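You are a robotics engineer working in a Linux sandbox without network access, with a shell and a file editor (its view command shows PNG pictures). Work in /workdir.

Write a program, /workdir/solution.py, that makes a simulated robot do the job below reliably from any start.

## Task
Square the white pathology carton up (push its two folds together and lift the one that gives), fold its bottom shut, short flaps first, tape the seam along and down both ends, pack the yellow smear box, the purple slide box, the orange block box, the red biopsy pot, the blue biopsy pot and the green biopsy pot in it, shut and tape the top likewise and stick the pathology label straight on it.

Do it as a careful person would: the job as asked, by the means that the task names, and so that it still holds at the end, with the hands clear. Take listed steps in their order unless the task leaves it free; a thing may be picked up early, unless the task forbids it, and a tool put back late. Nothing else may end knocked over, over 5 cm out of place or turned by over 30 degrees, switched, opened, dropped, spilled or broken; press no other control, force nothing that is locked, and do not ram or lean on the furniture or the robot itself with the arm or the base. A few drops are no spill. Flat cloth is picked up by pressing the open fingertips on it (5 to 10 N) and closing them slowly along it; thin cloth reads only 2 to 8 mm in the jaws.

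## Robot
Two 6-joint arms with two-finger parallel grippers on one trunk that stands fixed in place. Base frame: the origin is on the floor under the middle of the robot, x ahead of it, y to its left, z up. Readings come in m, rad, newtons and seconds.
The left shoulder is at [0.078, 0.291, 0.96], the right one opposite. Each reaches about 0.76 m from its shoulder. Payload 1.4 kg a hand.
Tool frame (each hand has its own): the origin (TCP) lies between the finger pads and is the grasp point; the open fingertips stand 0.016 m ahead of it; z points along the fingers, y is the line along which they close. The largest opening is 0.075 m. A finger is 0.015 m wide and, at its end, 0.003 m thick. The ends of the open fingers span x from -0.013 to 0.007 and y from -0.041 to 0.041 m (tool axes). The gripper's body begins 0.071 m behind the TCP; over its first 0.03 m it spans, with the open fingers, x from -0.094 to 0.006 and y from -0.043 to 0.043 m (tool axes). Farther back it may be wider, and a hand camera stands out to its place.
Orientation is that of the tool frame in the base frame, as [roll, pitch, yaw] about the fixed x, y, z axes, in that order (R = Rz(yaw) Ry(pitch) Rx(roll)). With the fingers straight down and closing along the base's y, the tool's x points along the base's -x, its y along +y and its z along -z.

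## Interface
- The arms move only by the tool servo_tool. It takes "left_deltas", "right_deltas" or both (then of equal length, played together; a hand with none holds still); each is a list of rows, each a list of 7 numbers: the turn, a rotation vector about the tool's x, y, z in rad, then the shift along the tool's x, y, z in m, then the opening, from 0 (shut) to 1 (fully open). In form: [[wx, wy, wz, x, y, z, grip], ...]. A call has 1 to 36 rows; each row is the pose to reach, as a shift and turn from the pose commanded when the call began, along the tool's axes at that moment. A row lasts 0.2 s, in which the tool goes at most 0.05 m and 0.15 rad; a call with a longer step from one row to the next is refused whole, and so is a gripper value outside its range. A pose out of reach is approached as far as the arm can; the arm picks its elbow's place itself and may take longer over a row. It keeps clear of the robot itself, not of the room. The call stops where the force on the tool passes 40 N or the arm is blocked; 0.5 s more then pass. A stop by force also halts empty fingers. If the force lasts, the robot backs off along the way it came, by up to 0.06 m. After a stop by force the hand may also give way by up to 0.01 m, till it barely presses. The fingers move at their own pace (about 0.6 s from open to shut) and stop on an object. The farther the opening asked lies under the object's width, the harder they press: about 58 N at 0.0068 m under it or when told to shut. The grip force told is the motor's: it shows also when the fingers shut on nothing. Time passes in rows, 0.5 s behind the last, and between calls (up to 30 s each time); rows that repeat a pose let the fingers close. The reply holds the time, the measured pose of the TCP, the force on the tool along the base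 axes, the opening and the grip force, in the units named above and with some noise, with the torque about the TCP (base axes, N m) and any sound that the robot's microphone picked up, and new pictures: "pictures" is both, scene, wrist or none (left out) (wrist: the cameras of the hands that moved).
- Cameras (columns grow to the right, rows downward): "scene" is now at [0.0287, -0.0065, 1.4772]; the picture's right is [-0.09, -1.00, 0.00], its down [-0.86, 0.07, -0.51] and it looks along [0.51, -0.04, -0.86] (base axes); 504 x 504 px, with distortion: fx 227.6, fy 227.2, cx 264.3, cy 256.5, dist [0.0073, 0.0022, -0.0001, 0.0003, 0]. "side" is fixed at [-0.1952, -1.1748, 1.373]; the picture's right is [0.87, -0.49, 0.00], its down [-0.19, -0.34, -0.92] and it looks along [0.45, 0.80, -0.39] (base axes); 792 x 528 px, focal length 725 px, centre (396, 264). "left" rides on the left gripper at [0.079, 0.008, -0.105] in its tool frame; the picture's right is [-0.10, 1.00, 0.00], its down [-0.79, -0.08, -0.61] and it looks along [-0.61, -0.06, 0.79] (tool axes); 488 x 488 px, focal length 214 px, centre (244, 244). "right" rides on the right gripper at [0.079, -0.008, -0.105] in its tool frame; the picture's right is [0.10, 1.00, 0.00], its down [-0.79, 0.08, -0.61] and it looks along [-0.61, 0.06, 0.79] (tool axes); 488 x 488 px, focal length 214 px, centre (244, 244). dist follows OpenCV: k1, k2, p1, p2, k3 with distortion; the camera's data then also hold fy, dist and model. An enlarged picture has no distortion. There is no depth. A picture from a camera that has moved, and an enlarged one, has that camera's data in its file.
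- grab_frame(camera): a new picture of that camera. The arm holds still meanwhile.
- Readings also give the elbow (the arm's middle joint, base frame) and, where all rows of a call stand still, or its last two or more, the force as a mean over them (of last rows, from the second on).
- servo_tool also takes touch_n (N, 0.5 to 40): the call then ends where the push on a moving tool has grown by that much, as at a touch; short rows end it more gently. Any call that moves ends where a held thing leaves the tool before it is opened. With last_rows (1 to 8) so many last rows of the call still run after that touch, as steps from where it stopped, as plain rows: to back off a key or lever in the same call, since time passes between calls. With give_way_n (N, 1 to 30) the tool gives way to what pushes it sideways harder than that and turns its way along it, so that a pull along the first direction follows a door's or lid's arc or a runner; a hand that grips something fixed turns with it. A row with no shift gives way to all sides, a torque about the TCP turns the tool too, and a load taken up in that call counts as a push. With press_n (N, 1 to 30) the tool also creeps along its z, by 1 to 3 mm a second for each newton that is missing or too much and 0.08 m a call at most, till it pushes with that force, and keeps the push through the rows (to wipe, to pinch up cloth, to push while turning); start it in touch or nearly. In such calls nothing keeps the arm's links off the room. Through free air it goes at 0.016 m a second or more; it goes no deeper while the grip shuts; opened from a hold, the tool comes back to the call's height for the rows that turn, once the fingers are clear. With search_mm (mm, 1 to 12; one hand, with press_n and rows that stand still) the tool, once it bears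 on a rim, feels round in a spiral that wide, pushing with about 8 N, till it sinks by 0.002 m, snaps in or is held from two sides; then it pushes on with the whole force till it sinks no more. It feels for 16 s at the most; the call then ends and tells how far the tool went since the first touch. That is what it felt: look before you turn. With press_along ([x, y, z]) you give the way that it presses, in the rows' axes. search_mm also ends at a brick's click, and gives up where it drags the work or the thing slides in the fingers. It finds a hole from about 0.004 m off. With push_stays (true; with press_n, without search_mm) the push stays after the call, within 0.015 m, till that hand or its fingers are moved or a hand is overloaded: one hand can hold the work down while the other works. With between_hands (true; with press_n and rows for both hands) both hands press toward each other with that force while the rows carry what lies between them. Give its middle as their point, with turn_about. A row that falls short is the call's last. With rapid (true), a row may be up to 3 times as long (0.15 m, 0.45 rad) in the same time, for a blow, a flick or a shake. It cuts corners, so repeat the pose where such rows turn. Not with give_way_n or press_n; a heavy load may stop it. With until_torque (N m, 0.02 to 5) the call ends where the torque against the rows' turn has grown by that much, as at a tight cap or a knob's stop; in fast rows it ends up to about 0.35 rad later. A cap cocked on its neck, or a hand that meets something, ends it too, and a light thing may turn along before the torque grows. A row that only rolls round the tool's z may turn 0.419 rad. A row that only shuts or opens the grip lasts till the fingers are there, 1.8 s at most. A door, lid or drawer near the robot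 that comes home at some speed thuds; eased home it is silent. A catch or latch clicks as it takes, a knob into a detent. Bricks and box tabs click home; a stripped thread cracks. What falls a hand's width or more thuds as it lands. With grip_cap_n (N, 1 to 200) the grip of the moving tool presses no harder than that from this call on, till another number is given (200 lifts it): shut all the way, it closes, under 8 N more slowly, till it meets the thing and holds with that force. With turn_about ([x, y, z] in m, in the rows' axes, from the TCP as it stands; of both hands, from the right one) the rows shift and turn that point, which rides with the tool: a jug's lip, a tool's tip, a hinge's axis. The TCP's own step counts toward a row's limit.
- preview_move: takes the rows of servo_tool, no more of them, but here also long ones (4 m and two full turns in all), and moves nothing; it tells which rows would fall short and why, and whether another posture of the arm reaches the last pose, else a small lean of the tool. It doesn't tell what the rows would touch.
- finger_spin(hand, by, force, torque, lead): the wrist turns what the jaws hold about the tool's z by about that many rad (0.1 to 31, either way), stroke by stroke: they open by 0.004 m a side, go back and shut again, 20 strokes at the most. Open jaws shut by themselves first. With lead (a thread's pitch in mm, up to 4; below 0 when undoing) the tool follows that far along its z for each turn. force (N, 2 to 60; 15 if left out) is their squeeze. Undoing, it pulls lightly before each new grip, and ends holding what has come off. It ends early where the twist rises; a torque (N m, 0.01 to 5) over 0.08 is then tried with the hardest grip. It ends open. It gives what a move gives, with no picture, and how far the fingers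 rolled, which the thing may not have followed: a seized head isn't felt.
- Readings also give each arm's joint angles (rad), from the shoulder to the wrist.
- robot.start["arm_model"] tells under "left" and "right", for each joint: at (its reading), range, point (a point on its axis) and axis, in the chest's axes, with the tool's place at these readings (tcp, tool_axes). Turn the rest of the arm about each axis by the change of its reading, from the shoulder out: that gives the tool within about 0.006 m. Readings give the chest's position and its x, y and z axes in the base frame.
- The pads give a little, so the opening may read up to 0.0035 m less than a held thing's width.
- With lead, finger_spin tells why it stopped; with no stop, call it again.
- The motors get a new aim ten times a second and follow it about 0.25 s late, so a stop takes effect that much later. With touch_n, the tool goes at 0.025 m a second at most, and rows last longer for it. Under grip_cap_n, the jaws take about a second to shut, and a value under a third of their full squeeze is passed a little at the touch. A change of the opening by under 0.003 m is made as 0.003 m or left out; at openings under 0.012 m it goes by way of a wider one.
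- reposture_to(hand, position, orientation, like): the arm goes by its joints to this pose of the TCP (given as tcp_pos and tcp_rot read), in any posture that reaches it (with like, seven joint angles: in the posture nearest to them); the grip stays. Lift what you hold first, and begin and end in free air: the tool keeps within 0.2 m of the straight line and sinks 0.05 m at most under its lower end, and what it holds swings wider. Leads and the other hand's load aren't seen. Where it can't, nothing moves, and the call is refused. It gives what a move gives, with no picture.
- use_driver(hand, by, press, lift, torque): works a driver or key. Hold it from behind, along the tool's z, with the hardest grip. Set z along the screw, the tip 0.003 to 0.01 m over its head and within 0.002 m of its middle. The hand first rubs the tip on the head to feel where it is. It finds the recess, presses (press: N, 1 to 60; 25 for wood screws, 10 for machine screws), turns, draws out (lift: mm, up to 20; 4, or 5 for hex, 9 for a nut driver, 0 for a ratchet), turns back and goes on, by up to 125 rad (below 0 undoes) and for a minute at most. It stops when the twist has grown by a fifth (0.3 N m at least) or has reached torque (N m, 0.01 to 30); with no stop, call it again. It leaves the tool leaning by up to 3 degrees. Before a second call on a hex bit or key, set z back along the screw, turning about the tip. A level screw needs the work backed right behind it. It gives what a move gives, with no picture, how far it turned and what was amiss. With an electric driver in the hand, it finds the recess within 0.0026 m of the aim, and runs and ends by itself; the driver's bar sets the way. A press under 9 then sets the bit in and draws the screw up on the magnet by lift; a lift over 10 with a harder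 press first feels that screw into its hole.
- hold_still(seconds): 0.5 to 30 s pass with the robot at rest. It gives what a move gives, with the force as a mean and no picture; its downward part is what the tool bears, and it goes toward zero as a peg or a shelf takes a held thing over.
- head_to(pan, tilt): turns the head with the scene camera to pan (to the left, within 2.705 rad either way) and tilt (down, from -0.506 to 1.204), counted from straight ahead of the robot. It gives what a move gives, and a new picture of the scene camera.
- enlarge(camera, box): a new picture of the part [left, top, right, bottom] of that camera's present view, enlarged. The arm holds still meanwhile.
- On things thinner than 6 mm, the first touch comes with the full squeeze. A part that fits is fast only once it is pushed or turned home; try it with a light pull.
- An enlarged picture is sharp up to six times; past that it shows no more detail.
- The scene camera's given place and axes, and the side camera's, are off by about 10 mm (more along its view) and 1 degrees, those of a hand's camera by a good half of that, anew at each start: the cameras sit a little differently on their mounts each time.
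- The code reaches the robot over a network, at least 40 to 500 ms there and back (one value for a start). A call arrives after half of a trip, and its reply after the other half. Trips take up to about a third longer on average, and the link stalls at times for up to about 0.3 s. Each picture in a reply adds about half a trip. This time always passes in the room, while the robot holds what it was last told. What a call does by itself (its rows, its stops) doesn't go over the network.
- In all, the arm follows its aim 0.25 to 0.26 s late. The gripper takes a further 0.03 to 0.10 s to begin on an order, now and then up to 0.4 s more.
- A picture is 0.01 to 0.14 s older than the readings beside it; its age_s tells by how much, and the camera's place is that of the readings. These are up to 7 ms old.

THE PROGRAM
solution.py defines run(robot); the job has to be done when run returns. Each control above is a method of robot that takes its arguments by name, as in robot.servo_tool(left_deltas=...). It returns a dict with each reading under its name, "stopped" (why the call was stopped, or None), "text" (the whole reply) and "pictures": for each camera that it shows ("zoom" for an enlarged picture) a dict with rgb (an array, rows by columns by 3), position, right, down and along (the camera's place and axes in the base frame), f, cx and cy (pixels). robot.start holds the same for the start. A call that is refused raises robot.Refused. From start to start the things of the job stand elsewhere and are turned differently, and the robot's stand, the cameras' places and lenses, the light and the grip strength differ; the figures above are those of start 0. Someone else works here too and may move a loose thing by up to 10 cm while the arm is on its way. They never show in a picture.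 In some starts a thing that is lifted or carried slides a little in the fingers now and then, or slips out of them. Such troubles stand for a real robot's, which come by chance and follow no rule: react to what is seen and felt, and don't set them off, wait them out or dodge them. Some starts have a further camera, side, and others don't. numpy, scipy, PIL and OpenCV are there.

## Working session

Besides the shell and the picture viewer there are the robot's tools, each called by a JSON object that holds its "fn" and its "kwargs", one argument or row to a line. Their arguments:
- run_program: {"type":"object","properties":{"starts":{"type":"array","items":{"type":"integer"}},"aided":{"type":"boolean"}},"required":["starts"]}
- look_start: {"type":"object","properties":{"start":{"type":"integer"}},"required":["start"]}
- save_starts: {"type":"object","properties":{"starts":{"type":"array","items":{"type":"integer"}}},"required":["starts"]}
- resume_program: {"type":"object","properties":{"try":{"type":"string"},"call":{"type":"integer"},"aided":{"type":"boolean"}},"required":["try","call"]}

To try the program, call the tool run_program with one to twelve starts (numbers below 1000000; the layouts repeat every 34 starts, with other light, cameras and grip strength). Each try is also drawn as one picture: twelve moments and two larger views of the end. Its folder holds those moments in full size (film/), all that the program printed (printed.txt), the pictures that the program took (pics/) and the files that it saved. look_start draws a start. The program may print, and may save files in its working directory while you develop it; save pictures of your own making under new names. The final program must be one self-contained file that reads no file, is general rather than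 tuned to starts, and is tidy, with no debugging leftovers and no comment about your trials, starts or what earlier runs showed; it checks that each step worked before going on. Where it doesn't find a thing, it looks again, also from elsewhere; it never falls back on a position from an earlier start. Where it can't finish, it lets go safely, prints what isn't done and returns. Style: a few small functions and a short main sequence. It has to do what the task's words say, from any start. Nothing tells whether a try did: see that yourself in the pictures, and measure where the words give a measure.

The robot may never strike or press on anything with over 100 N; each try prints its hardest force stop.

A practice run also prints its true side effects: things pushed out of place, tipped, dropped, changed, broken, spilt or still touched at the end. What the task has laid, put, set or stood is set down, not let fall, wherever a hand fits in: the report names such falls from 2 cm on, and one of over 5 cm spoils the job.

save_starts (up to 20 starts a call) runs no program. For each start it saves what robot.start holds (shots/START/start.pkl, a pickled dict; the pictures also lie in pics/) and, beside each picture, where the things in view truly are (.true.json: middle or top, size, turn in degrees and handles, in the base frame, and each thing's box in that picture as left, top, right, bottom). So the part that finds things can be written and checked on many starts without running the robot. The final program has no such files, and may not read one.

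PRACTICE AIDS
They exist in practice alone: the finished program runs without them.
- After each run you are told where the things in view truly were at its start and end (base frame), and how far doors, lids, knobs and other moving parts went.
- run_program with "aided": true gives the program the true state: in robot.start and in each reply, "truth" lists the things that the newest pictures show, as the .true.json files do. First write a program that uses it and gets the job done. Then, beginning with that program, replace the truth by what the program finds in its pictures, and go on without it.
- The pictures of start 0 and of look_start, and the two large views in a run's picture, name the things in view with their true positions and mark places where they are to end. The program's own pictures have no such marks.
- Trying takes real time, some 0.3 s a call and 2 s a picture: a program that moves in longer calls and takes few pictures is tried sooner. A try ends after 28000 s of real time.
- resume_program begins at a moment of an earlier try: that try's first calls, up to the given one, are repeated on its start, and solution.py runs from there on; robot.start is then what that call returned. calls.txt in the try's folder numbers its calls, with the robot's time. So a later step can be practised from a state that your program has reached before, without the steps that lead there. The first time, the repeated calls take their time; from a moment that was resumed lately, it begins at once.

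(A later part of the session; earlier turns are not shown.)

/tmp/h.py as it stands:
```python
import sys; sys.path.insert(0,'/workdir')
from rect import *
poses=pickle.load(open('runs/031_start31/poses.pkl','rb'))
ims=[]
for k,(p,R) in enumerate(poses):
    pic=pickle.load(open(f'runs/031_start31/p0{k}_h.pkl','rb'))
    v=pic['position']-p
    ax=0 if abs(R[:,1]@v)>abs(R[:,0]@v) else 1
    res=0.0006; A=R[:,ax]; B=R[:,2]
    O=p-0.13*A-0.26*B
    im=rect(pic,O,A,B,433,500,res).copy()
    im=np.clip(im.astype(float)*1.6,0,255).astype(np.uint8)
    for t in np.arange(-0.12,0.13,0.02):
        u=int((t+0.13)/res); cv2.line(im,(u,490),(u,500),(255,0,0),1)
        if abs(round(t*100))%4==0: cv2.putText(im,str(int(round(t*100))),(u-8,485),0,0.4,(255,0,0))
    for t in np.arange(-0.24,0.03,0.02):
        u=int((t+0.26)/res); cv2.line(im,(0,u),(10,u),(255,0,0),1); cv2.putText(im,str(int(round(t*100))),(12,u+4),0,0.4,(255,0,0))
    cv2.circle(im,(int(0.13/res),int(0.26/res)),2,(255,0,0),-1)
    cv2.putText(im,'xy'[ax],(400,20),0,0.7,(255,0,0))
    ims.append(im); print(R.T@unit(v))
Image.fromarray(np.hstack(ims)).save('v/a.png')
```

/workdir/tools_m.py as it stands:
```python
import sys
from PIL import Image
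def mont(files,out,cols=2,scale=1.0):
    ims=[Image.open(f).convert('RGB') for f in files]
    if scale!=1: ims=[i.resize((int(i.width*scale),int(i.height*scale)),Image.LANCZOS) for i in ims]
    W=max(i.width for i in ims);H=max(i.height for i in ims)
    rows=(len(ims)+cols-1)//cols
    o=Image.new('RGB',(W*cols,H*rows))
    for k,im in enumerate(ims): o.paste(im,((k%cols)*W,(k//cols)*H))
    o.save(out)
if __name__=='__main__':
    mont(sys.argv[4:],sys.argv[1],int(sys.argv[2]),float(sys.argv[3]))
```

```bash
cd /workdir && cat src/b_scene.py
```

```text
# ---------------------------------------------------------------- the things

NO_PANELS = np.zeros((0, 4, 3))
FAR, LEFT, NEAR, RIGHT = range(4)
SHUT = 90, 120, 90, 120
GUN = {'roll': (0.128, 0.026, 0.052, 0.052, 0.03), 'nose': (0.2, -0.024, 0.048, 0.024, 0.03), 'handle': (0.005, 0, 0.07, 0.011, 0.015)}
TAPE_HUE = 30
UPTURNED, UPRIGHT, LYING, TRAY = TABLE + 0.177, TABLE + 0.1025, TABLE + 0.153, TABLE + 0.004
ITEMS = {'yellow smear box': (50, (0.08, 0.04, 0.022)), 'purple slide box': (270, (0.082, 0.034, 0.03)),
         'orange block box': (23, (0.062, 0.046, 0.034)), 'red biopsy pot': (0, (0.042, 0.042, 0.042)),
         'blue biopsy pot': (218, (0.042, 0.042, 0.042)), 'green biopsy pot': (138, (0.042, 0.042, 0.042))}


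class Pose:
    """A place with level axes U and V, turned by angle."""

    def __init__(self, centre, angle, height):
        self.top, self.angle = np.r_[centre[:2], height], angle
        self.axes = yawed(angle)
        self.U, self.V, _ = self.axes.T

    @property
    def values(self):
        return np.r_[self.top[:2], self.angle]

    def at(self, u, v, z):
        return self.top + self.axes @ (u, v, z)

    def moved(self, u, v, z=0, angle=0):
        return Pose(self.at(u, v, 0), self.angle + angle, self.top[2] + z)

    def raised(self, height):
        return Pose(self.top, self.angle, height)

    def off(self, other):
        return np.linalg.norm(self.top - other.top) + 0.002 * abs(wrap(self.angle - other.angle))

    def block(self, u, v, low, high):
        return self.at(0, 0, (low + high) / 2), self.axes, np.array([u, v, (high - low) / 2])

    def spread(self, points):
        return self.top + np.asarray(points) @ self.axes.T


def patch(u, v, z=0):
    return grid(np.linspace(-u, u, 9), np.linspace(-v, v, 9), [z])


STANDING = patch(0.0765, 0.1115)


def poses_spread(places, points):
    """The points as they lie for each of many places (x, y, angle)."""
    return places[:, None] * [1, 1, 0] + points @ turn(np.radians(-places[:, 2:]) * Z)


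def placed(values, height, segments, panels=NO_PANELS):
    pose = Pose(values, values[2], height)
    return pose.spread(segments), pose.spread(panels)


def cuboid(top, height):
    return np.array([top] + [[a, b, b - height * Z, a - height * Z] for a, b in outline(top)])


def flat_wire(values):
    """The upper flaps of the flat carton, which may gape by an angle: U runs from its bottom flaps to its top flaps, V along its walls."""
    raised = 0.15 * np.array([0, 1 - cosd(values[3]), sind(values[3])])
    flaps = [np.array([(0.054 * s, v, 0.0125), (0.1265 * s, v, 0.0125), (0.1265 * s, w, z), (0.054 * s, w, z)]) + np.outer([1, 1, w < 0, w < 0], raised)
             for s in (-1, 1) for v, w, z in ((0.038, 0.183, 0.0075), (0.032, -0.183, 0.0125))]
    return placed(values, TABLE, np.vstack([outline(flap)[:3] for flap in flaps]))


def finger_wire():
    """The open fingers' outline as their own camera sees it, in the tool's axes."""
    inner = [(-0.04, 0.0388, -0.0245), (-0.0108, 0.0388, 0.016), (0.005, 0.0388, 0.016)]
    outer = [(0.005, 0.0409, 0.016), (0.006, 0.045, -0.0115), (0.006, 0.0525, -0.03)]
    finger = np.vstack([outline(inner)[:2], outline(outer)[:2]])
    return np.vstack([finger, finger * [1, -1, 1]]), NO_PANELS


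def carton_wire(values, height):
    """The squared carton, from its rim's middle (its upper wall's when it lies, open end to the robot), skew and four flap angles."""
    skew, flaps = values[3], values[4:]
    rim = rectangle((0, 0, 0), 0.0765 * np.array([cosd(skew), sind(skew), 0]), (0, 0.1115, 0))[[1, 2, 3, 0]]
    drop = (0.177 if height == LYING else height - TABLE) * Z
    panels = []
    for a, b, angle in zip(rim, np.roll(rim, -1, 0), flaps):
        run = unit(b - a)
        out = 0.076 * (cosd(angle) * Z + sind(angle) * np.cross(Z, run))
        panels += [[a + 0.003 * run, a + 0.003 * run + out, b - 0.003 * run + out, b - 0.003 * run], [a, a - drop, b - drop, b]]
    panels = np.array(panels)
    if height == LYING:
        panels = (panels - rim[:2].mean(0) + 0.0505 * Z) @ turn([0, np.pi / 2, 0]) + 0.0765 * (cosd(skew) - 1) * Z
    return placed(values, height, outline(*panels), panels)


def taped_wire(values, height):
    faces = cuboid(rectangle(0.002 * Z, (0.0775, 0, 0), (0, 0.1125, 0)), height - TABLE + 0.002)
    tape = rectangle(0.002 * Z, (0.024, 0, 0), (0, 0.1125, 0))
    return placed(values, height, np.vstack([outline(*faces), outline(tape)[1::2]]), faces)


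def item_model(size):
    """The edges of a box or a pot round its middle, and the faces that hide some of them."""
    if size[0] == size[1]:
        rings = [circle(z * Z, r, count=16) for z, r in ((0.021, 0.021), (0.01, 0.021), (-0.021, 0.0195))]
        return outline(*rings), np.array([rectangle((0, 0, 0), 0.0205 * yawed(a)[0], 0.021 * Z) for a in (0, 45, 90, 135)])
    faces = cuboid(rectangle(size[2] / 2 * Z, (size[0] / 2, 0, 0), (0, size[1] / 2, 0)), size[2])
    return outline(*faces), np.vstack([faces, -faces[:1]])


def item_wire(values, size):
    return placed(values * [1, 1, size[0] > size[1]], TRAY + size[2] / 2, *item_model(size))


def item_block(item, size):
    return item.block(size[0] / 2, size[1] / 2, -size[2], 0)


def gun_blocks(gun):
    return {name: gun.moved(u, v).block(length, width, -0.03, top) for name, (u, v, length, width, top) in GUN.items()}


def gun_wire(values):
    """The tape gun, from the middle of its handle: U points to the roller, and the roll is on the side of V."""
    rings = [circle(np.array([0.128, 0.026, 0.028]), r) for r in (0.054, 0.037)] + [circle(np.array([0.235, -0.034, 0.028]), 0.012, count=8)]
    return placed(values, TABLE + 0.029, outline(rectangle((0.007, 0, 0.013), (0.0645, 0, 0), (0, 0.0105, 0)), *rings))


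def held_gun_wire():
    """The tape gun from any side, in its own axes: the roll, its hub, the handle and the tape that runs to the roller."""
    roll, handle = circle(np.array([0.128, 0.026, 0]), 0.055, count=20), rectangle((0.007, 0, 0), (0.0645, 0, 0), (0, 0.0105, 0))
    sides = np.array([[a - z * Z, b - z * Z, b + z * Z, a + z * Z] for ring, z in ((roll, 0.024), (handle, 0.014)) for a, b in outline(ring)])
    tape = rectangle((0.18, -0.037, 0), (0.05, -0.009, 0), 0.024 * Z)
    hub = circle(np.array([0.128, 0.026, 0.025]), 0.037)
    return np.vstack([outline(roll - 0.024 * Z, roll + 0.024 * Z, hub, *sides[-4:]), outline(tape)[::2]]), sides


def label_wire(values):
    """The label, whose free end points against U, and its feeder."""
    label, feeder = rectangle((0, 0, 0), (0.057, 0, 0), (0, 0.038, 0)), cuboid(rectangle((0.029, 0, -0.0015), (0.054, 0, 0), (0, 0.0585, 0)), 0.072)
    sides = outline(*feeder[1:]).reshape(4, 4, 2, 3)[:, 1:3].reshape(-1, 2, 3)
    return placed(values, TABLE + 0.075, np.vstack([outline(label), outline(feeder[0])[:3], sides]), np.vstack([[label], feeder]))


def hued(rgb, hue, within=14, least=0.42):
    h, s, v = np.moveaxis(cv2.cvtColor(rgb.reshape(1, -1, 3) / 255, cv2.COLOR_RGB2HSV).reshape(rgb.shape), -1, 0)
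    return (np.abs(wrap(h - hue)) < within) & (s > least) & (v > 0.18)


def tinted(rgb, hue, least):
    """Pixels of a thing's colour. Red and green have to be strong, to stand out from the cloth and the table."""
    return hued(rgb, hue, 11 + hue / 20, 0.35 if hue in (0, 138) else least)


def pale(rgb):
    """Pixels of the carton's colour."""
    return (rgb.min(-1) > 0.84 * rgb.max(-1)) & (rgb[..., 0] > 0.94 * rgb[..., 1]) & (rgb.max(-1) > 95)


class Scene:
    """What the head camera shows, and where the things were last seen."""
    CELL = 0.004
    GRID = np.stack(np.meshgrid(np.arange(0.1, 1.0, CELL), np.arange(-0.85, 0.85, CELL), [0], indexing='ij'), -1)[:, :, 0]

    def __init__(self, bot):
        self.bot = bot
        self.mounts, self.gains = ({camera: np.full(size, value) for camera in ('scene', *HANDS)} for size, value in ((6, 0.0), (3, 1.0)))
        self.box = self.gun = self.label = self.rest = self.hold = self.slant = None
        self.items, self.gape, self.pried, self.taped = {}, 0, False, False
        self.sizes = {name: size for name, (_, size) in ITEMS.items()}

    def view(self, picture, camera='scene', carrier=BASE):
        blind = [np.column_stack(arm.body(arm.q)) + [0, 0, 0, 0.004 if h == camera else 0.01] for h, arm in self.bot.arm.items()]
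        for spheres in blind:
            spheres[-6:, 3] = 0.035
        return View(dict(picture, rgb=picture['rgb'] * self.gains[camera]), self.mounts[camera], np.vstack(blind), carrier)

    def hand_view(self, h):
        arm = self.bot.arm[h]
        view = self.view(self.bot.call('grab_frame', camera=h)['pictures'][h], h, arm.reading)
        view.place(self.mounts[h], (arm.pos, arm.rot))
        return view

    def look(self, point, size, pan=None):
        """An enlarged picture of so many metres round a point."""
        way = np.asarray(point) - [0, 0, 1.48]
        tilt = min(1.2, np.arctan2(-way[2], np.hypot(*way[:2]) - 0.03))
        whole = self.view(self.bot.call('head_to', pan=float(np.radians(bearing(way)) if pan is None else pan), tilt=float(tilt))['pictures']['scene'])
        half = min(size / 2 / whole.pixel_size(point), len(whole.rgb) / 2 - 1)
        middle = np.clip(whole.project(np.array(point)), half, len(whole.rgb) - half)
        box = np.r_[middle - half, middle + half].astype(int).tolist()
        return self.view(self.bot.call('enlarge', camera='scene', box=box)['pictures']['zoom'])

    def plan(self, view, z):
        """The picture as seen from above, for things of this height."""
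        return view.sample(view.rgb, view.project(self.GRID + z * Z), cv2.BORDER_CONSTANT)

    def cells(self, points):
        return np.round((points[..., :2] - self.GRID[0, 0, :2]) / self.CELL).astype(np.int32)

    def lookup(self, chart, points):
        return chart[tuple(np.moveaxis(np.clip(self.cells(points), 0, np.array(chart.shape) - 1), -1, 0))]

    def depth(self, mask):
        """How deep each cell lies in the mask."""
        inner, outer = (cv2.distanceTransform(m.astype(np.uint8), cv2.DIST_L2, 5) for m in (mask > 0, mask == 0))
        return self.CELL * (inner - outer)

    def room(self, points, firm, avoid):
        """How far the points keep from what stands on the table and from the blocks to avoid; the firm ones also from its edge."""
        gaps = [self.lookup(self.free, points), self.lookup(self.inside, points) + np.where(firm, 0.035, 1), *(distance(points, block) for block in avoid)]
        return np.min(gaps, axis=(0, -1))

    def lack(self, places, points, avoid=()):
        """For places (x, y, angle) of a thing that covers these points of the table, how much room is wanting."""
        avoid = [*avoid, *(self.bot.things[name] for name in GUN if name in self.bot.things)]
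        firm = (np.abs(points[:, 1]) < 0.5 * points[:, 1].max()) | (np.abs(points[:, 0]) < 0.04)
        return (0.035 - self.room(poses_spread(places, points + (TABLE + 0.025) * Z), firm, avoid)).clip(0)

    def spot(self, wanted, points=STANDING, swing=0, weight=8, avoid=()):
        """The pose next to the wanted one that has room for a thing."""
        line = np.arange(-0.15, 0.151, 0.01)
        offsets = grid(line, line, np.arange(-swing, swing + 1, 5))
        cost = 12 * ((offsets * [1.3, 1, 0.0025]) ** 2).sum(1) + weight * self.lack(wanted.values + offsets, points, avoid)
        values = wanted.values + offsets[cost.argmin()]
        return Pose(values, values[2], wanted.top[2])

    def calibrate(self):
        """Find how the head camera sits on its mount from the outline of the robot's own platform, and its colour cast."""
        views = [self.look([0.1, y, 0.85], 0.9, pan) for y, pan in ((0.25, 1.3), (-0.25, -1.3), (0, 0))]

        def platform(mount):
            for view in views:
                view.place(mount)
            return outline(rectangle((0.0426, 0, 0.854), (0.1216, 0, 0), (0, 0.4354, 0))), NO_PANELS

        self.mounts['scene'], seen, found = fit(platform, np.zeros(6), [0.02] * 3 + [0.03] * 3, views, (24, 16, 10, 6, 3, 3))
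        if found.sum() < 0.5 * seen.sum():
            raise Trouble('the head camera cannot be calibrated')
        middle = self.plan(views[-1], TABLE)[70:150, 100:320]
        self.gains['scene'] = np.array([137, 168, 157]) / np.median(middle[hued(middle, 145, 45, 0.09)], 0)

    def lookouts(self, h, point, count):
        """Tool poses of all kinds from which a hand's camera sees a point."""
        arm, chance, postures = self.bot.arm[h], np.random.default_rng(0), []
        for yaw, pitch, tilt, far in chance.uniform((-110, -15, -55, 0.24), (110, 75, 55, 0.36), (500, 4)):
            R = lean(*yawed(yaw).T[:2], pitch, tilt)
            eye = point - far * R @ [-0.5, 0, 0.86]
            q = arm.chain.solve(eye - R @ [0.079, 0, -0.105], R) if eye[2] > TABLE + 0.15 else None
            if q is not None and arm.chain.slack(q) > 0.1 and self.bot.clearance(h, q, 1) > 0.04:
                postures.append(q)
        chosen = postures[:1]
        while len(chosen) < count:
            chosen.append(max(postures, key=lambda q: np.linalg.norm((chosen - q) * [2, 2, 2, 1.4, 1.4, 1], axis=1).min()))
        return [arm.chain.pose(q) for q in sorted(chosen, key=lambda q: q[5])]

    def look_round(self, h, point, count):
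        """A hand's pictures of a point from many sides, each with the arm's posture."""
        arm, shots = self.bot.arm[h], []
        for p, R in self.lookouts(h, point, count):
            with contextlib.suppress(NoWay):
                self.bot.travel(h, p + R @ arm.tip, R, 1)
                self.bot.go(h, rest=0)
                shots.append((self.hand_view(h), arm.q))
        return shots

    def calibrate_hand(self, h):
        """Find the offsets of an arm's joints and base from its camera's pictures of the flat carton and of its own fingers."""
        arm, flat, shots = self.bot.arm[h], self.box, self.look_round(h, self.box.top, 14)
        self.bot.park()
        bare, values = copy.copy(shots[0][0]), np.zeros(12)
        bare.blind = beads()

        def fingers(shift):
            bare.place(np.r_[shift, values[9:]])
            return finger_wire()

        def carton(values):
            for view, q in shots:
                p, R = arm.told.pose(q + values[:6])
                view.place(np.r_[shift, values[9:]], (p + values[6:9], R))
            return flat_wire(np.r_[flat.values, 0])

        for _ in range(2):
            shift = fit(fingers, np.zeros(3), [0.005] * 3, [bare], (16, 10, 6, 4, 3))[0]
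            values, seen, found = fit(carton, np.zeros(12), [0.012] * 3 + [0.04] * 3 + [0.01, 0.01, 0.004] + [0.008] * 3,
                                      [view for view, _ in shots], (24, 24, 16, 10, 6, 4, 3))
        dev('hand', h, shots, shift, values, found.sum() / seen.sum())
        if self.find_flat().off(flat) > 0.006 or found.sum() < 0.45 * seen.sum():
            raise Trouble(f'the {h} arm cannot be calibrated')
        arm.correct(values[:6], values[6:9])
< truncated lines 296-359 >
..._[self.box.values, gape], 0.1, 24), [0.01, 0.01, 4, 0.2 + min(gape, 4)], [view], (7, 4, 3))
                        for gape in (0, 5, 10, 16, 24, 33, 44, 56, 70)]
                values, seen, found = max(fits, key=lambda result: 2 * result[2].sum() - result[1].sum())
                dev("fit", "gape", view, flat_wire, values, seen, found)
                share = found.sum() / (seen.sum() + 4)
            return share, values

        values = self.locate('flat carton', flat_wire, 0.55, self.box and np.r_[self.box.values, self.gape], hints, 0.65, check, [0.2 + min(self.gape, 4)])
        self.gape = values[3] * (values[3] > 2)
        return self.expect_box(Pose(values, wrap(values[2]), TABLE))

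    def find_box(self, *doubtful, least=0.6):
        """The squared carton, with its skew and the angles of its flaps; the doubtful flaps are looked for at every angle."""
        height = self.box.top[2]
        guess = np.r_[self.box.values, self.skew, self.flaps]

        def wire(values):
            return carton_wire(values, height)

        def hints(view):
            middles = [view.on_level(view.project(np.r_[p, TABLE]), (height + TABLE) / 2 + 0.02)
                       for p in self.patches(pale(self.plan(view, TABLE)) & (self.free > 0), 0.2)]
            return [(np.r_[p[:2], guess[2:]], 0.08, 87) for p in middles[:2]] + [(guess, 0.11, 45)]

        def check(view, values, share):
            for k in 4 + np.array(doubtful if share > 0.6 else range(-1, 4), int):
                tried = np.arange(-36, 37, 2) if k == 3 else np.arange(-18, 20 if height == LYING else 110, 3)
                part = slice(None) if k == 3 else slice(8 * k - 32, 8 * k - 29)
                scores = [view.support(*wire(np.r_[values[:k], a, values[k + 1:]]), part) for a in tried]
                values[k] = tried[np.argmax((np.array(scores) + 3) * (1 + (k > 3) * np.exp(-((tried - guess[k]) / 12) ** 2)))]
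            values, seen, found = fit(wire, values, [0.005, 0.005, 2, 2, 3, 3, 3, 3], [view], (4, 3))
            dev("fit", "carton2", view, wire, values, seen, found)
            return found.sum() / (seen.sum() + 10) * (self.lookup(self.free, values) > 0.02), values

        if self.taped and height != LYING:
            with contextlib.suppress(Unseen):
                values = self.locate('taped carton', lambda values: taped_wire(values, height), 0.46, guess, hints, 0.68, spread=[1] * 5)
                return self.expect_box(Pose(values, values[2], height), 0, SHUT)
        values = self.locate('carton', wire, 0.46, guess, hints, least, check, (3, 6, 6, 6, 6))
        return self.expect_box(Pose(values, values[2], height), values[3], values[4:])

    def shows_box(self, box, flaps):
        """Whether the carton is found this way up, with its flaps about so."""
        self.expect_box(box, 0, flaps)
        with contextlib.suppress(Trouble):
            self.find_box(least=0.67)
            return np.abs(self.flaps - flaps).max() < 35
        return False

    def shows_tape(self):
        """Whether tape lies along the seam and down the end that faces the camera."""
        box = self.find_box()
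        view, across = self.look(box.top, 0.4), [-0.012, 0, 0.012]
        parts = grid(across, np.linspace(-0.1, 0.1, 21), [0.003]), grid(across, [0.112], np.linspace(-0.025, -0.006, 8))
        shares = [self.coloured(view, box.spread(points), TAPE_HUE) for points in parts]
        dev('tape', view, shares)
        self.taped = shares[0] > 0.3
        return shares[0] > 0.75 and shares[1] > 0.5

    def box_close_up(self):
        return self.close_up(self.hand_view('left'), lambda values: carton_wire(np.r_[values, self.skew, self.flaps], self.box.top[2]), self.box)

    def expect_box(self, box, skew=0, flaps=(0, 0, 0, 0)):
        self.box, self.skew, self.flaps = box, skew, np.array(flaps, float)
        standing = 0.08, 0.113, -0.18, 0.004 + 0.076 * cosd(min(flaps))
        self.bot.things['carton'] = box.block(*{TABLE: (0.127, 0.186, 0, 0.012 + 0.15 * sind(self.gape)), LYING: (0.127, 0.113, -0.16, 0.003)}.get(box.top[2], standing))
        return box

    def expect_flap(self, flap, angle):
        self.flaps[flap] = angle
        self.expect_box(self.box, self.skew, self.flaps)

    def find_gun(self):
        def hints(view):
            hubs = self.patches(hued(self.plan(view, TABLE + 0.057), 0), 0.06)
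            return [(np.r_[hub - (yawed(a) @ [0.128, 0.026, 0])[:2], a], 0.05, 24) for hub in list(hubs)[:1]
                    for a in [max(range(-180, 180, 6), key=lambda a: self.coloured(view, Pose(hub, a, TABLE + 0.04).spread(patch(0.06, 0.008) - [0.12, 0.026, 0]), 0))]]

        def check(view, values, share):
            return share * (self.coloured(view, Pose(values, values[2], TABLE + 0.042).spread(patch(0.05, 0.006)), 0) > 0.4), values

        values = self.locate('tape gun', gun_wire, 0.42, self.gun and self.gun.values, hints, 0.6, check)
        return self.expect_gun(Pose(values, values[2], TABLE + 0.029))

    def sight_gun(self, place, axes):
        """Where the middle of the held gun's handle is in the tool's axes, and how the gun's axes lie in them."""
        arm = self.bot.arm['right']

        def hold(values):
            lie = axes.T @ turn(values[3:])
            return axes.T @ values[:3] - place * lie[:, 0], lie

        def wire(values):
            middle, lie = hold(values)
            return [arm.pos + (middle + part @ lie.T) @ arm.rot.T for part in held_gun_wire()]

        with arm.bare():
            view = self.look(wire(np.zeros(6))[0].mean((0, 1)), 0.4)
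        fits = [fit(wire, (along, 0, depth, 0, droop, 0), [0.005, 0.004, 0.006, 0.02, 0.06, 0.025], [view], (12, 8, 6, 4, 3))
                for along, depth, droop in grid([-0.012, 0, 0.012], [-0.02, -0.007, 0.007, 0.02], [-0.05, 0.08, 0.2])]
        values, seen, found = max(fits, key=lambda result: result[2].sum())
        dev('fit', 'held', view, wire, values, seen, found)
        if found.sum() < 0.5 * (seen.sum() + 4):
            raise Trouble('the tape gun is not in the hand')
        return hold(values)

    def expect_gun(self, gun):
        self.gun = gun
        self.bot.things.update(gun_blocks(gun))
        return gun

    def find_label(self):
        def hints(view):
            light = self.plan(view, TABLE + 0.06).max(-1)
            return [(np.r_[p, 0], 0.08, 180) for p in self.patches((light > 0) & (light < 85) & self.near, 0.15)]

        values = self.locate('label', label_wire, 0.42, self.label and self.label.values, hints, 0.65)
        return self.expect_label(Pose(values, values[2], TABLE + 0.075))

    def sight_label(self, tip, along, slope):
        """By how much the label in the hand is shifted and turned from hanging straight from the tip at this slope; nought if it is not seen."""
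        axes = frame(cosd(slope) * along - sind(slope) * Z, np.cross(Z, along))
        side = np.array([(0.038, up, ahead) for ahead, up in ((-0.015, -0.0015), (0.023, 0.002), (0.061, 0.002), (0.099, 0))])
        rim = outline(np.vstack([side, side[::-1] * [-1, 1, 1]]))

        def wire(values):
            return tip + values[:3] + rim @ (turn(values[3:]) @ axes).T, NO_PANELS

        view = self.look(tip + 0.04 * axes[:, 2], 0.3)
        fits = [fit(wire, np.r_[shift, 0, 0, 0], [0.006] * 3 + [0.05] * 3, [view], (14, 9, 6, 4, 3)) for shift in grid(*[[-0.007, 0, 0.007]] * 2, [0])]
        values, seen, found = max(fits, key=lambda result: result[2].sum())
        dev('fit', 'held', view, wire, values, seen, found)
        return values.reshape(2, 3) * (found.sum() > 0.7 * (seen.sum() + 4))

    def shows_label(self):
        """Whether the label lies on its feeder."""
        view, points = self.look(self.label.top, 0.3), self.label.spread(patch(0.04, 0.03))
        white = view.sample(view.rgb, view.project(points))[view.shows(points)].min(-1) > 110
        dev('say', 'white', white.sum(), len(white))
        return white.sum() > 0.4 * (len(white) + 4)

    def find_stuck_label(self):
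        """The label on the carton. Its edges count twice over the tape, where they are plainest."""
        box = self.find_box()
        guess = box.moved(-0.034, 0, 0.0025, 90)

        def wire(values):
            whole, on_tape = (outline(rectangle((0, half - 0.038, 0), (0.057, 0, 0), (0, half, 0))) for half in (0.038, 0.01))
            return placed(values, guess.top[2], np.vstack([whole, on_tape[[0, 1, 3]]]))

        values = self.locate('stuck label', wire, 0.25, guess.values, lambda view: [], 0.65)
        return Pose(values, values[2], guess.top[2])

    def expect_label(self, label):
        self.label, self.bot.things['feeder'] = label, label.moved(0.015, 0).block(0.07, 0.06, -0.075, 0)
        return label

    def item_patches(self, view, name, size):
        """The places where a wide picture shows a thing's colour."""
        hue, top = ITEMS[name][0], TRAY + self.sizes[name][2]
        mask = tinted(self.plan(view, top), hue, 0.2) & self.near
        return self.patches(mask & (distance(self.GRID + top * Z, self.gun.moved(0.09, 0.016).block(0.155, 0.063, -1, 1)) > 0.02), size)

    def find_item(self, name):
        hue, size = ITEMS[name]

        def hints(view):
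            return [(np.r_[p, 0], 0.024, 90 * (size[0] > size[1])) for p in self.item_patches(view, name, size[1] + 0.01)]

        def check(view, values, share):
            faces = [Pose(values, values[2], TRAY + z).spread(0.45 * patch(*size[:2])) for z in (size[2], 0)]
            return share * (max(self.coloured(view, face, hue) for face in faces) > 0.25), values

        values = self.locate(name, lambda values: item_wire(values, size), 0.36, None, hints, 0.52, check)
        return self.expect_item(name, Pose(values, values[2] * (size[0] > size[1]), TRAY + size[2]))

    def item_close_up(self, name):
        """A thing's pose from the left hand's camera, which also tells where its neighbours stand now."""
        view, found = self.hand_view('left'), {}
        for other, size in self.sizes.items():
            top = self.items[other].top
            if other == name or other in self.bot.things and np.linalg.norm(top - self.items[name].top) < 0.13 and view.shows(top[None])[0]:
                found[other] = self.close_up(view, lambda values: item_wire(values, size), self.items[other])
                self.bot.things[other] = item_block(found[other] or self.items[other], size)
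        return found[name]

    def colour_cloud(self, views, place, hue):
        """The points of the space round a place, outside the carton, that have a hue in the most pictures."""
        line = np.arange(-0.1, 0.1, 0.004)
        points = np.r_[place, TABLE] + grid(line, line, np.arange(0.002, 0.1, 0.004))
        points, votes = points[distance(points, self.bot.things['carton']) > 0.002], 0
        for view in views:
            brush = cv2.getStructuringElement(cv2.MORPH_ELLIPSE, (round(0.036 / view.pixel_size(points.mean(0))) | 1,) * 2)
            mask = cv2.morphologyEx(cv2.medianBlur(tinted(view.rgb, hue, 0.3).astype(np.uint8), 3), cv2.MORPH_CLOSE, brush)
            columns, rows = np.clip(view.project(points).round().astype(int), 0, len(mask) - 1).T
            votes = votes + np.where(view.shows(points), mask[rows, columns], 0.7)
        return points[votes > max(votes.max() - 0.5, 0.72 * len(views))]

    def fit_item(self, views, cloud, size):
        """The middle and axes of a box whose colour fills the cloud, or of a pot whose cap does; None if there is none."""
        if size[0] == size[1]:
            starts = [(cloud.mean(0) - 0.015 * up, frame(up, np.array([1, 2, 3]))) for up in (Z, -Z, *circle(0, 1, count=12))]
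        else:
            along = np.linalg.eigh(np.cov(cloud.T))[1][:, 2]
            starts = [(cloud.mean(0), frame(along, Z) @ yawed(a) @ turn([0, -np.pi / 2, 0])) for a in range(0, 180, 20)]
        results = []
        for middle, axes in starts:
            def wire(values):
                return [middle + values[:3] + part @ (turn(values[3:]) @ axes).T for part in item_model(size)]

            values, seen, found = fit(wire, np.zeros(6), [0.005] * 3 + [0.2] * 3, views, (7, 5, 4, 3, 3))
            if found.sum() > 0.6 * (seen.sum() + 10) and wire(values)[0][..., 2].min() > TABLE - 0.008:
                results.append((2 * found.sum() - seen.sum(), middle + values[:3], turn(values[3:]) @ axes))
        dev('lie', views, cloud, size, results)
        return max(results, key=lambda result: result[0])[1:] if results else None

    def sight_item(self, name):
        """The middle and axes of a thing that may lie any way: the left hand looks round each patch of its colour, and round its last place."""
        self.bot.park()
        last = self.items[name].top
        places = sorted(self.item_patches(self.look((last + self.box.top) / 2, 1), name, 0.025), key=lambda p: np.linalg.norm(p - last[:2]))
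        for place in (*places, last[:2]):
            views = [view for view, _ in self.look_round('left', np.r_[place, TRAY], 5)]
            cloud = self.colour_cloud(views, place, ITEMS[name][0])
            lie = len(cloud) > 10 and self.fit_item(views, cloud, ITEMS[name][1])
            if lie:
                return lie
        raise Unseen(f'the {name} is not seen')

    def expect_item(self, name, item):
        self.items[name], self.bot.things[name] = item, item_block(item, self.sizes[name])
        return item

    def coloured(self, view, points, hue):
        """How many of the points that show have this hue."""
        seen = view.shows(points)
        return tinted(view.sample(view.rgb, view.project(points)), hue, 0.12)[seen].sum() / (seen.sum() + 4)

    def survey(self):
        """Find the table, the things of the job, and what else stands on it."""
        view = self.look([0.45, 0, TABLE], 1.8, 0)
        plan = self.plan(view, TABLE)
        green = cv2.morphologyEx((hued(plan, 155, 28, 0.1) & ~hued(plan, 155, 28, 0.4)).astype(np.uint8), cv2.MORPH_OPEN, np.ones((3, 3)))
        parts = cv2.connectedComponents(green)[1]
        green = (parts == 1 + np.bincount(parts.ravel())[1:].argmax()).astype(np.uint8)
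        self.table = cv2.fillConvexPoly(np.zeros_like(green), cv2.convexHull(cv2.findNonZero(green)), 1) > 0
        self.near = self.GRID[..., 0] < 0.72
        self.find_flat()
        self.home = self.find_gun()
        self.find_label()
        self.stands = [self.find_item(name) for name in ITEMS]
        for name in ('carton', *GUN):
            centre, axes, half = self.bot.things[name]
            corners = centre + (np.array(list(np.ndindex(2, 2, 2))) * 2 - 1) * (half + (0.006 if name == 'carton' else 0.016)) @ axes.T
            cv2.fillConvexPoly(green, cv2.convexHull(self.cells(view.on_level(view.project(corners), TABLE))[:, ::-1].copy()), 1)
        self.free = self.depth(cv2.morphologyEx(green, cv2.MORPH_CLOSE, np.ones((3, 3))) | ~self.table)
        self.inside = self.depth(self.table)
```

```bash
cd /workdir && cat src/b_eyes.py; ls runs/123_start20 | head -80
```

```text
# ---------------------------------------------------------------- pictures

BASE = np.zeros(3), np.eye(3)


def outline(*polygons):
    """The sides of polygons, as segments."""
    return np.concatenate([np.stack([p, np.roll(p, -1, 0)], 1) for p in map(np.asarray, polygons)])


def rectangle(centre, a, b):
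    return np.asarray(centre) + np.array([[-1, -1], [1, -1], [1, 1], [-1, 1]]) @ np.array([a, b])


def circle(centre, radius, axes=np.eye(3), count=24):
    angles = np.arange(count) * 360 / count
    return centre + radius * np.column_stack([cosd(angles), sind(angles)]) @ axes.T[:2]


class View:
    """A picture and its camera. mount is the camera's own shift and turn; blind holds the spheres that cover the arms."""

    def __init__(self, picture, mount, blind=beads(), carrier=BASE):
        p, R = carrier
        self.given = R.T @ (picture['position'] - p), R.T @ np.column_stack([picture[k] for k in ('right', 'down', 'along')])
        self.focal = np.array([picture['f'], picture.get('fy', picture['f'])])
        self.centre = np.array([picture['cx'], picture['cy']]) - 0.5
        self.rgb, self.blind = picture['rgb'].astype(np.float32), blind
        self.tone = cv2.GaussianBlur(np.log(self.rgb + 15), (0, 0), 0.8)
        self.place(mount, carrier)

    def place(self, mount, carrier=BASE):
        (eye, axes), (p, R) = self.given, carrier
        self.eye, self.axes = p + R @ (eye + axes @ mount[:3]), R @ axes @ turn(mount[3:])

    def project(self, points):
        local = (points - self.eye) @ self.axes
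        return self.centre + self.focal * local[..., :2] / local[..., 2:]

    def on_level(self, pixels, z):
        rays = np.concatenate([(pixels - self.centre) / self.focal, np.ones(np.shape(pixels)[:-1] + (1,))], -1) @ self.axes.T
        return self.eye + rays * (z - self.eye[2]) / rays[..., 2:]

    def pixel_size(self, point):
        return (point - self.eye) @ self.axes[:, 2] / self.focal[0]

    def sample(self, image, pixels, border=cv2.BORDER_REPLICATE):
        flat = pixels.reshape(len(pixels), -1, 2).astype(np.float32)
        return cv2.remap(image, flat, None, cv2.INTER_LINEAR, borderMode=border).reshape(pixels.shape[:-1] + image.shape[2:])

    def shows(self, points, panels=np.zeros((0, 4, 3))):
        """Which points lie in the picture, and behind neither an arm nor one of these parallelograms."""
        pixels, rays = self.project(points), points - self.eye
        seen = ((pixels > 3) & (pixels < np.array(self.rgb.shape[1::-1]) - 4)).all(-1) & (rays @ self.axes[:, 2] > 0.03)
        far, spheres = np.linalg.norm(rays, axis=1)[:, None], self.blind[:, :3] - self.eye
        along = rays @ spheres.T / far
        seen &= ~(((spheres ** 2).sum(1) - along ** 2 < self.blind[:, 3] ** 2) & (along > 0.04) & (along < far + self.blind[:, 3])).any(1)
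        for corner, a, _, b in panels:
            basis = np.linalg.inv(np.column_stack([a - corner, b - corner, unit(np.cross(a - corner, b - corner))]))
            start, step = basis @ (self.eye - corner), rays @ basis.T
            t = -start[2] / step[:, 2]
            hit = start[:2] + t[:, None] * step[:, :2]
            seen &= ~((t > 0) & (t < 1 - 0.004 / far[:, 0]) & ((hit > -0.01) & (hit < 1.01)).all(1))
        return seen

    def marks(self, segments, panels):
        """Visible places on the segments: their segment, how far along it they lie, and the normal in the picture."""
        ends = self.project(segments)
        runs = ends[:, 1] - ends[:, 0]
        lengths = np.linalg.norm(runs, axis=1) + 1e-9
        counts = np.ceil(lengths.clip(0, 900) / 9).astype(int)
        index = np.repeat(np.arange(len(segments)), counts)
        share = np.concatenate([(np.arange(n) + 0.5) / n for n in counts])[:, None]
        seen = self.shows(between(segments, index, share), panels)
        return index[seen], share[seen], (runs / lengths[:, None])[index[seen]] @ np.array([[0, 1], [-1, 0]])

    def edges(self, pixels, normals, reach):
        """For each place, how many pixels along its normal the best edge lies, and how strong that is."""
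        steps = np.arange(-reach - 2, reach + 3)
        across = pixels[:, None] + steps[:, None] * normals[:, None]
        profile = np.mean([self.sample(self.tone, across + k * normals[:, None, ::-1] * [1, -1]) for k in (-2, 0, 2)], 0)
        slope = np.linalg.norm(profile[:, 2:] - profile[:, :-2], axis=-1)
        before, here, after = slope[:, :-2], slope[:, 1:-1], slope[:, 2:]
        best = ((here >= before) * (here >= after) * np.sqrt(here) * np.exp(-(steps[2:-2] / reach) ** 2)).argmax(1)
        before, here, after = (a[np.arange(len(best)), best] for a in (before, here, after))
        peak = (here >= before) & (here >= after)
        return best - reach + peak * 0.5 * (after - before) / (np.abs(2 * here - before - after) + 1e-6), here * peak

    def support(self, segments, panels, part):
        """How many places on a part of a wire model lie on clear edges, less half of those that do not."""
        index, share, normals = self.marks(segments[part], panels)
        if not len(index):
            return 0
        strength = self.edges(self.project(between(segments[part], index, share)), normals, 2)[1]
        return (np.clip(strength / 0.15, 0, 1.2) - 0.2).sum()

    def search(self, shape, guess, span, swing):
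        """The place (x, y, angle, ...) within span and swing of the guess where most of a wire model lies on edges."""
        step = max(0.004, span / 24)
        blur = step / max(self.pixel_size(np.r_[guess[:2], 0.8]), 2e-4)
        dx, dy = (cv2.Sobel(self.tone, -1, *order) / 4 for order in ((1, 0), (0, 1)))
        maps = [np.clip(np.linalg.norm(dx * cosd(a) + dy * sind(a), axis=-1) / 0.08 - 0.4, 0, 1) *
                (np.linalg.norm(dx * cosd(a) + dy * sind(a), axis=-1) > 1.8 * np.linalg.norm(dx * sind(a) - dy * cosd(a), axis=-1))
                for a in range(0, 180, 15)]
        maps = np.array([cv2.GaussianBlur(cv2.dilate(cv2.medianBlur(m.astype(np.float32), 3), np.ones((1 + int(blur),) * 2)), (0, 0), blur / 2) for m in maps])
        maps[:, [0, -1]] = maps[:, :, [0, -1]] = 0
        line = np.arange(-span, span + step / 2, step)
        shifts = np.stack(np.meshgrid(line, line, [0]), -1).reshape(-1, 1, 3)
        found = []
        for angle in guess[2] + np.arange(-swing, swing + 1, 3):
            values = np.r_[guess[:2], angle, guess[3:]]
            segments, panels = shape(values)
            index, share, normals = self.marks(segments, panels)
            pixels = np.clip(self.project(between(segments, index, share) + shifts).round().astype(int), 0, np.array(maps.shape[:0:-1]) - 1)
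            scores = maps[np.round(bearing(normals.T) / 15).astype(int) % 12, pixels[..., 1], pixels[..., 0]].sum(1) / (len(index) + 20)
            values[:2] += shifts[scores.argmax(), 0, :2]
            found.append((scores.max(), values))
        return max(found, key=lambda pair: pair[0])[1]


def between(segments, index, share):
    return segments[index, 0] * (1 - share) + segments[index, 1] * share


def fit(shape, guess, spread, views, reaches=(10, 6, 4, 3)):
    """Draw a wire model onto the edges in the views. Gives its values, and for each segment its places seen and those found."""
    values, spread = np.array(guess, float), np.array(spread, float)
    for reach in reaches:
        segments, panels = shape(values)
        marks = [(view, *view.marks(segments, panels)) for view in views]
        marks = [mark for mark in marks if len(mark[1])]
        if not marks:
            return values, np.zeros(len(segments)), np.zeros(len(segments))
        wanted, strength = np.hstack([view.edges(view.project(between(segments, i, s)), n, reach) for view, i, s, n in marks])

        def across(x):
            segments = shape(x)[0]
            return np.concatenate([(view.project(between(segments, i, s)) * n).sum(1) for view, i, s, n in marks])

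        slopes = np.column_stack([across(values + 0.01 * d) - across(values - 0.01 * d) for d in np.diag(spread)]) / 0.02
        trust, step = np.clip(strength / 0.06 - 0.5, 0, 1), np.zeros(len(values))
        for scale in np.geomspace(reach, reach / 4, 6):
            weighted = slopes.T * trust / (1 + ((wanted - slopes @ step) / scale) ** 2) ** 2 / 4
            step = np.linalg.solve(weighted @ slopes + np.eye(len(step)), weighted @ wanted + (guess - values) / spread)
        values = values + step * spread
    index = np.concatenate([mark[1] for mark in marks])
    found = (trust > 0.2) & (np.abs(wanted - slopes @ step) < 2)
    return values, np.bincount(index, minlength=len(segments)), np.bincount(index, found, len(segments))
calls.txt
ck_calL.pkl
ck_calR.pkl
ck_droptest.pkl
ck_labeltest.pkl
ck_survey.pkl
film
film.png
joints.pkl
log.txt
p000_fit_flat.pkl
p000_fit_flat.png
p001_fit_flat.pkl
p001_fit_flat.png
p002_fit_flat.pkl
p002_fit_flat.png
p003_fit_flat.pkl
p003_fit_flat.png
p004_fit_flat.pkl
p004_fit_flat.png
p005_fit_tape.pkl
p005_fit_tape.png
p006_fit_label.pkl
p006_fit_label.png
p007_fit_yellow.pkl
p007_fit_yellow.png
p008_fit_yellow.pkl
p008_fit_yellow.png
p009_fit_yellow.pkl
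p009_fit_yellow.png
p010_fit_purple.pkl
p010_fit_purple.png
p011_fit_purple.pkl
p011_fit_purple.png
p012_fit_purple.pkl
p012_fit_purple.png
p013_fit_orange.pkl
p013_fit_orange.png
p014_fit_orange.pkl
p014_fit_orange.png
p015_fit_orange.pkl
p015_fit_orange.png
p016_fit_red.pkl
p016_fit_red.png
p017_fit_red.pkl
p017_fit_red.png
p018_fit_blue.pkl
p018_fit_blue.png
p019_fit_blue.pkl
p019_fit_blue.png
p020_fit_green.pkl
p020_fit_green.png
p021_fit_green.pkl
p021_fit_green.png
p022_fit_green.pkl
p022_fit_green.png
p023_fit_green.pkl
p023_fit_green.png
p024_hand.png
p025_fit_flat.pkl
p025_fit_flat.png
p026_hand.png
p027_fit_flat.pkl
p027_fit_flat.png
p028_fit_label.pkl
p028_fit_label.png
p029_fit_close.pkl
p029_fit_close.png
p030_at.pkl
p030_at.png
p031_shut.pkl
p031_shut.png
p032_up.pkl
p032_up.png
p033_fit_close.pkl
p033_fit_close.png
p034_fit_close.pkl
p034_fit_close.png
p035_fit_close.pkl
p035_fit_close.png
```

```bash
cd /workdir && ls runs/123_start*/*lie.png | tr '\n' ' '; grep -n "'lie'" -A14 dev.py h.py | head -50; python tools_m.py /tmp/m.png 1 0.6 runs/123_start20/p039_lie.png runs/123_start25/p046_lie.png runs/123_start1005/p035_lie.png
```

```text
runs/123_start1005/p035_lie.png runs/123_start1005/p037_lie.png runs/123_start1005/p043_lie.png runs/123_start1005/p045_lie.png runs/123_start1005/p047_lie.png runs/123_start1005/p052_lie.png runs/123_start1005/p054_lie.png runs/123_start1005/p060_lie.png runs/123_start1005/p061_lie.png runs/123_start1005/p063_lie.png runs/123_start1005/p064_lie.png runs/123_start1005/p066_lie.png runs/123_start1007/p027_lie.png runs/123_start1007/p033_lie.png runs/123_start1007/p034_lie.png runs/123_start1007/p035_lie.png runs/123_start1007/p036_lie.png runs/123_start1007/p037_lie.png runs/123_start1007/p038_lie.png runs/123_start1007/p039_lie.png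 runs/123_start1007/p040_lie.png runs/123_start1007/p041_lie.png runs/123_start1007/p042_lie.png runs/123_start1007/p043_lie.png runs/123_start1007/p044_lie.png runs/123_start1007/p045_lie.png runs/123_start1007/p046_lie.png runs/123_start1007/p047_lie.png runs/123_start1007/p048_lie.png runs/123_start1007/p049_lie.png runs/123_start1007/p050_lie.png runs/123_start1007/p051_lie.png runs/123_start1007/p052_lie.png runs/123_start1007/p053_lie.png runs/123_start1007/p054_lie.png runs/123_start1007/p055_lie.png runs/123_start1007/p056_lie.png runs/123_start1007/p060_lie.png runs/123_start1007/p061_lie.png runs/123_start1007/p066_lie.png runs/123_start20/p039_lie.png runs/123_start20/p040_lie.png runs/123_start20/p041_lie.png runs/123_start20/p042_lie.png runs/123_start20/p043_lie.png runs/123_start20/p044_lie.png runs/123_start20/p045_lie.png runs/123_start20/p046_lie.png runs/123_start20/p049_lie.png runs/123_start20/p057_lie.png runs/123_start20/p059_lie.png runs/123_start20/p064_lie.png runs/123_start25/p031_lie.png runs/123_start25/p032_lie.png runs/123_start25/p033_lie.png runs/123_start25/p034_lie.png runs/123_start25/p040_lie.png runs/123_start25/p046_lie.png runs/123_start25/p047_lie.png runs/123_start25/p048_lie.png runs/123_start25/p049_lie.png runs/123_start25/p050_lie.png runs/123_start25/p051_lie.png runs/123_start25/p052_lie.png runs/123_start25/p053_lie.png runs/123_start25/p054_lie.png runs/123_start25/p055_lie.png runs/123_start25/p056_lie.png runs/123_start25/p057_lie.png runs/123_start25/p058_lie.png runs/123_start25/p059_lie.png runs/123_start25/p060_lie.png runs/123_start25/p061_lie.png runs/123_start25/p066_lie.png h.py:118:    if tag == 'lie':
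h.py-119-        views, cloud, size, results = x; results = sorted(results, key=lambda r: -r[0])
h.py-120-        best = results[0] if results else (0, cloud.mean(0), np.eye(3)); wire = [best[1] + part @ best[2].T for part in item_model(size)]
h.py-121-        def crop(v):
h.py-122-            u, w = np.clip(v.project(best[1]).astype(int), 70, 418); return cv2.resize(draw(v, wire)[w - 70:w + 70, u - 70:u + 70], (250, 250))
h.py:123:        bot.save('lie', np.hstack([crop(v) for v in views]), views=[dict(vars(v), tone=None, picture=None, rgb=v.rgb.astype(np.float16)) for v in views], size=size, cloud=cloud, carton=bot.things['carton'])
h.py-124-        near = min((k for k in ITEMS if k in bot.T), key=lambda k: np.linalg.norm(bot.T[k]['centre'] - best[1])); t = bot.T[near]
h.py-125-        print('\n   lie', bot.pn - 1, len(cloud), [round(r[0]) for r in results[:4]], ii(best[1] * 1000), 'tilt', round(np.degrees(np.arccos(best[2][2, 2]))), 'true', near[:3], ii((t['centre'] - best[1]) * 1000), t.get('tilt')); return
h.py-126-    if tag == 'gape':
h.py-127-        print(f"   a{x[0]:.0f} F{x[1]:.0f} slip{x[2] * 1000:.0f} z{x[3][2] * 1000:.0f}", end=''); return
h.py-128-    if tag == 'fit':
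h.py-129-        name, view, wire, values, seen, found = x; share = found.sum() / (seen.sum() + 1e-9)
h.py-130-        if name != 'carton': bot.save('fit_' + name.split()[0], draw(view, wire(values)), pic=view.picture, blind=view.blind, mount=scene.mounts, gains=scene.gains, values=values, box=scene.box, flaps=getattr(scene, 'flaps', None))
h.py-131-        if name != 'carton' and (talk and name not in ('carton2', 'taped carton') or share < 0.7): print('   fit', bot.pn - 1, name[:8], f'{share:.2f}/{seen.sum():.0f}', ii(values * (np.r_[1000, 1000, np.ones(len(values) - 2)] if name not in ('held', 'close') else 1000 if name == 'held' else [1000, 1000, 1, 1000])), bot.angles() if name == 'carton2' else '')
h.py-132-        return
h.py-133-    if tag == 'hand':
h.py-134-        h, shots, shift, values, share = x; print(f'[{h[0]} {share:.2f}', ii(shift * 1000), ii(np.degrees(values[:6]) * 10), ii(values[6:9] * 1000), end='] ')
h.py-135-        if talk: bot.save('hand', np.vstack([np.hstack([draw(v, flat_wire(np.r_[scene.box.values, 0]))[:330] for v, q in shots[k:k + 4]]) for k in (0, 4, 8)]))
h.py-136-        return
h.py-137-    if not talk or tag == 'rest': return
```

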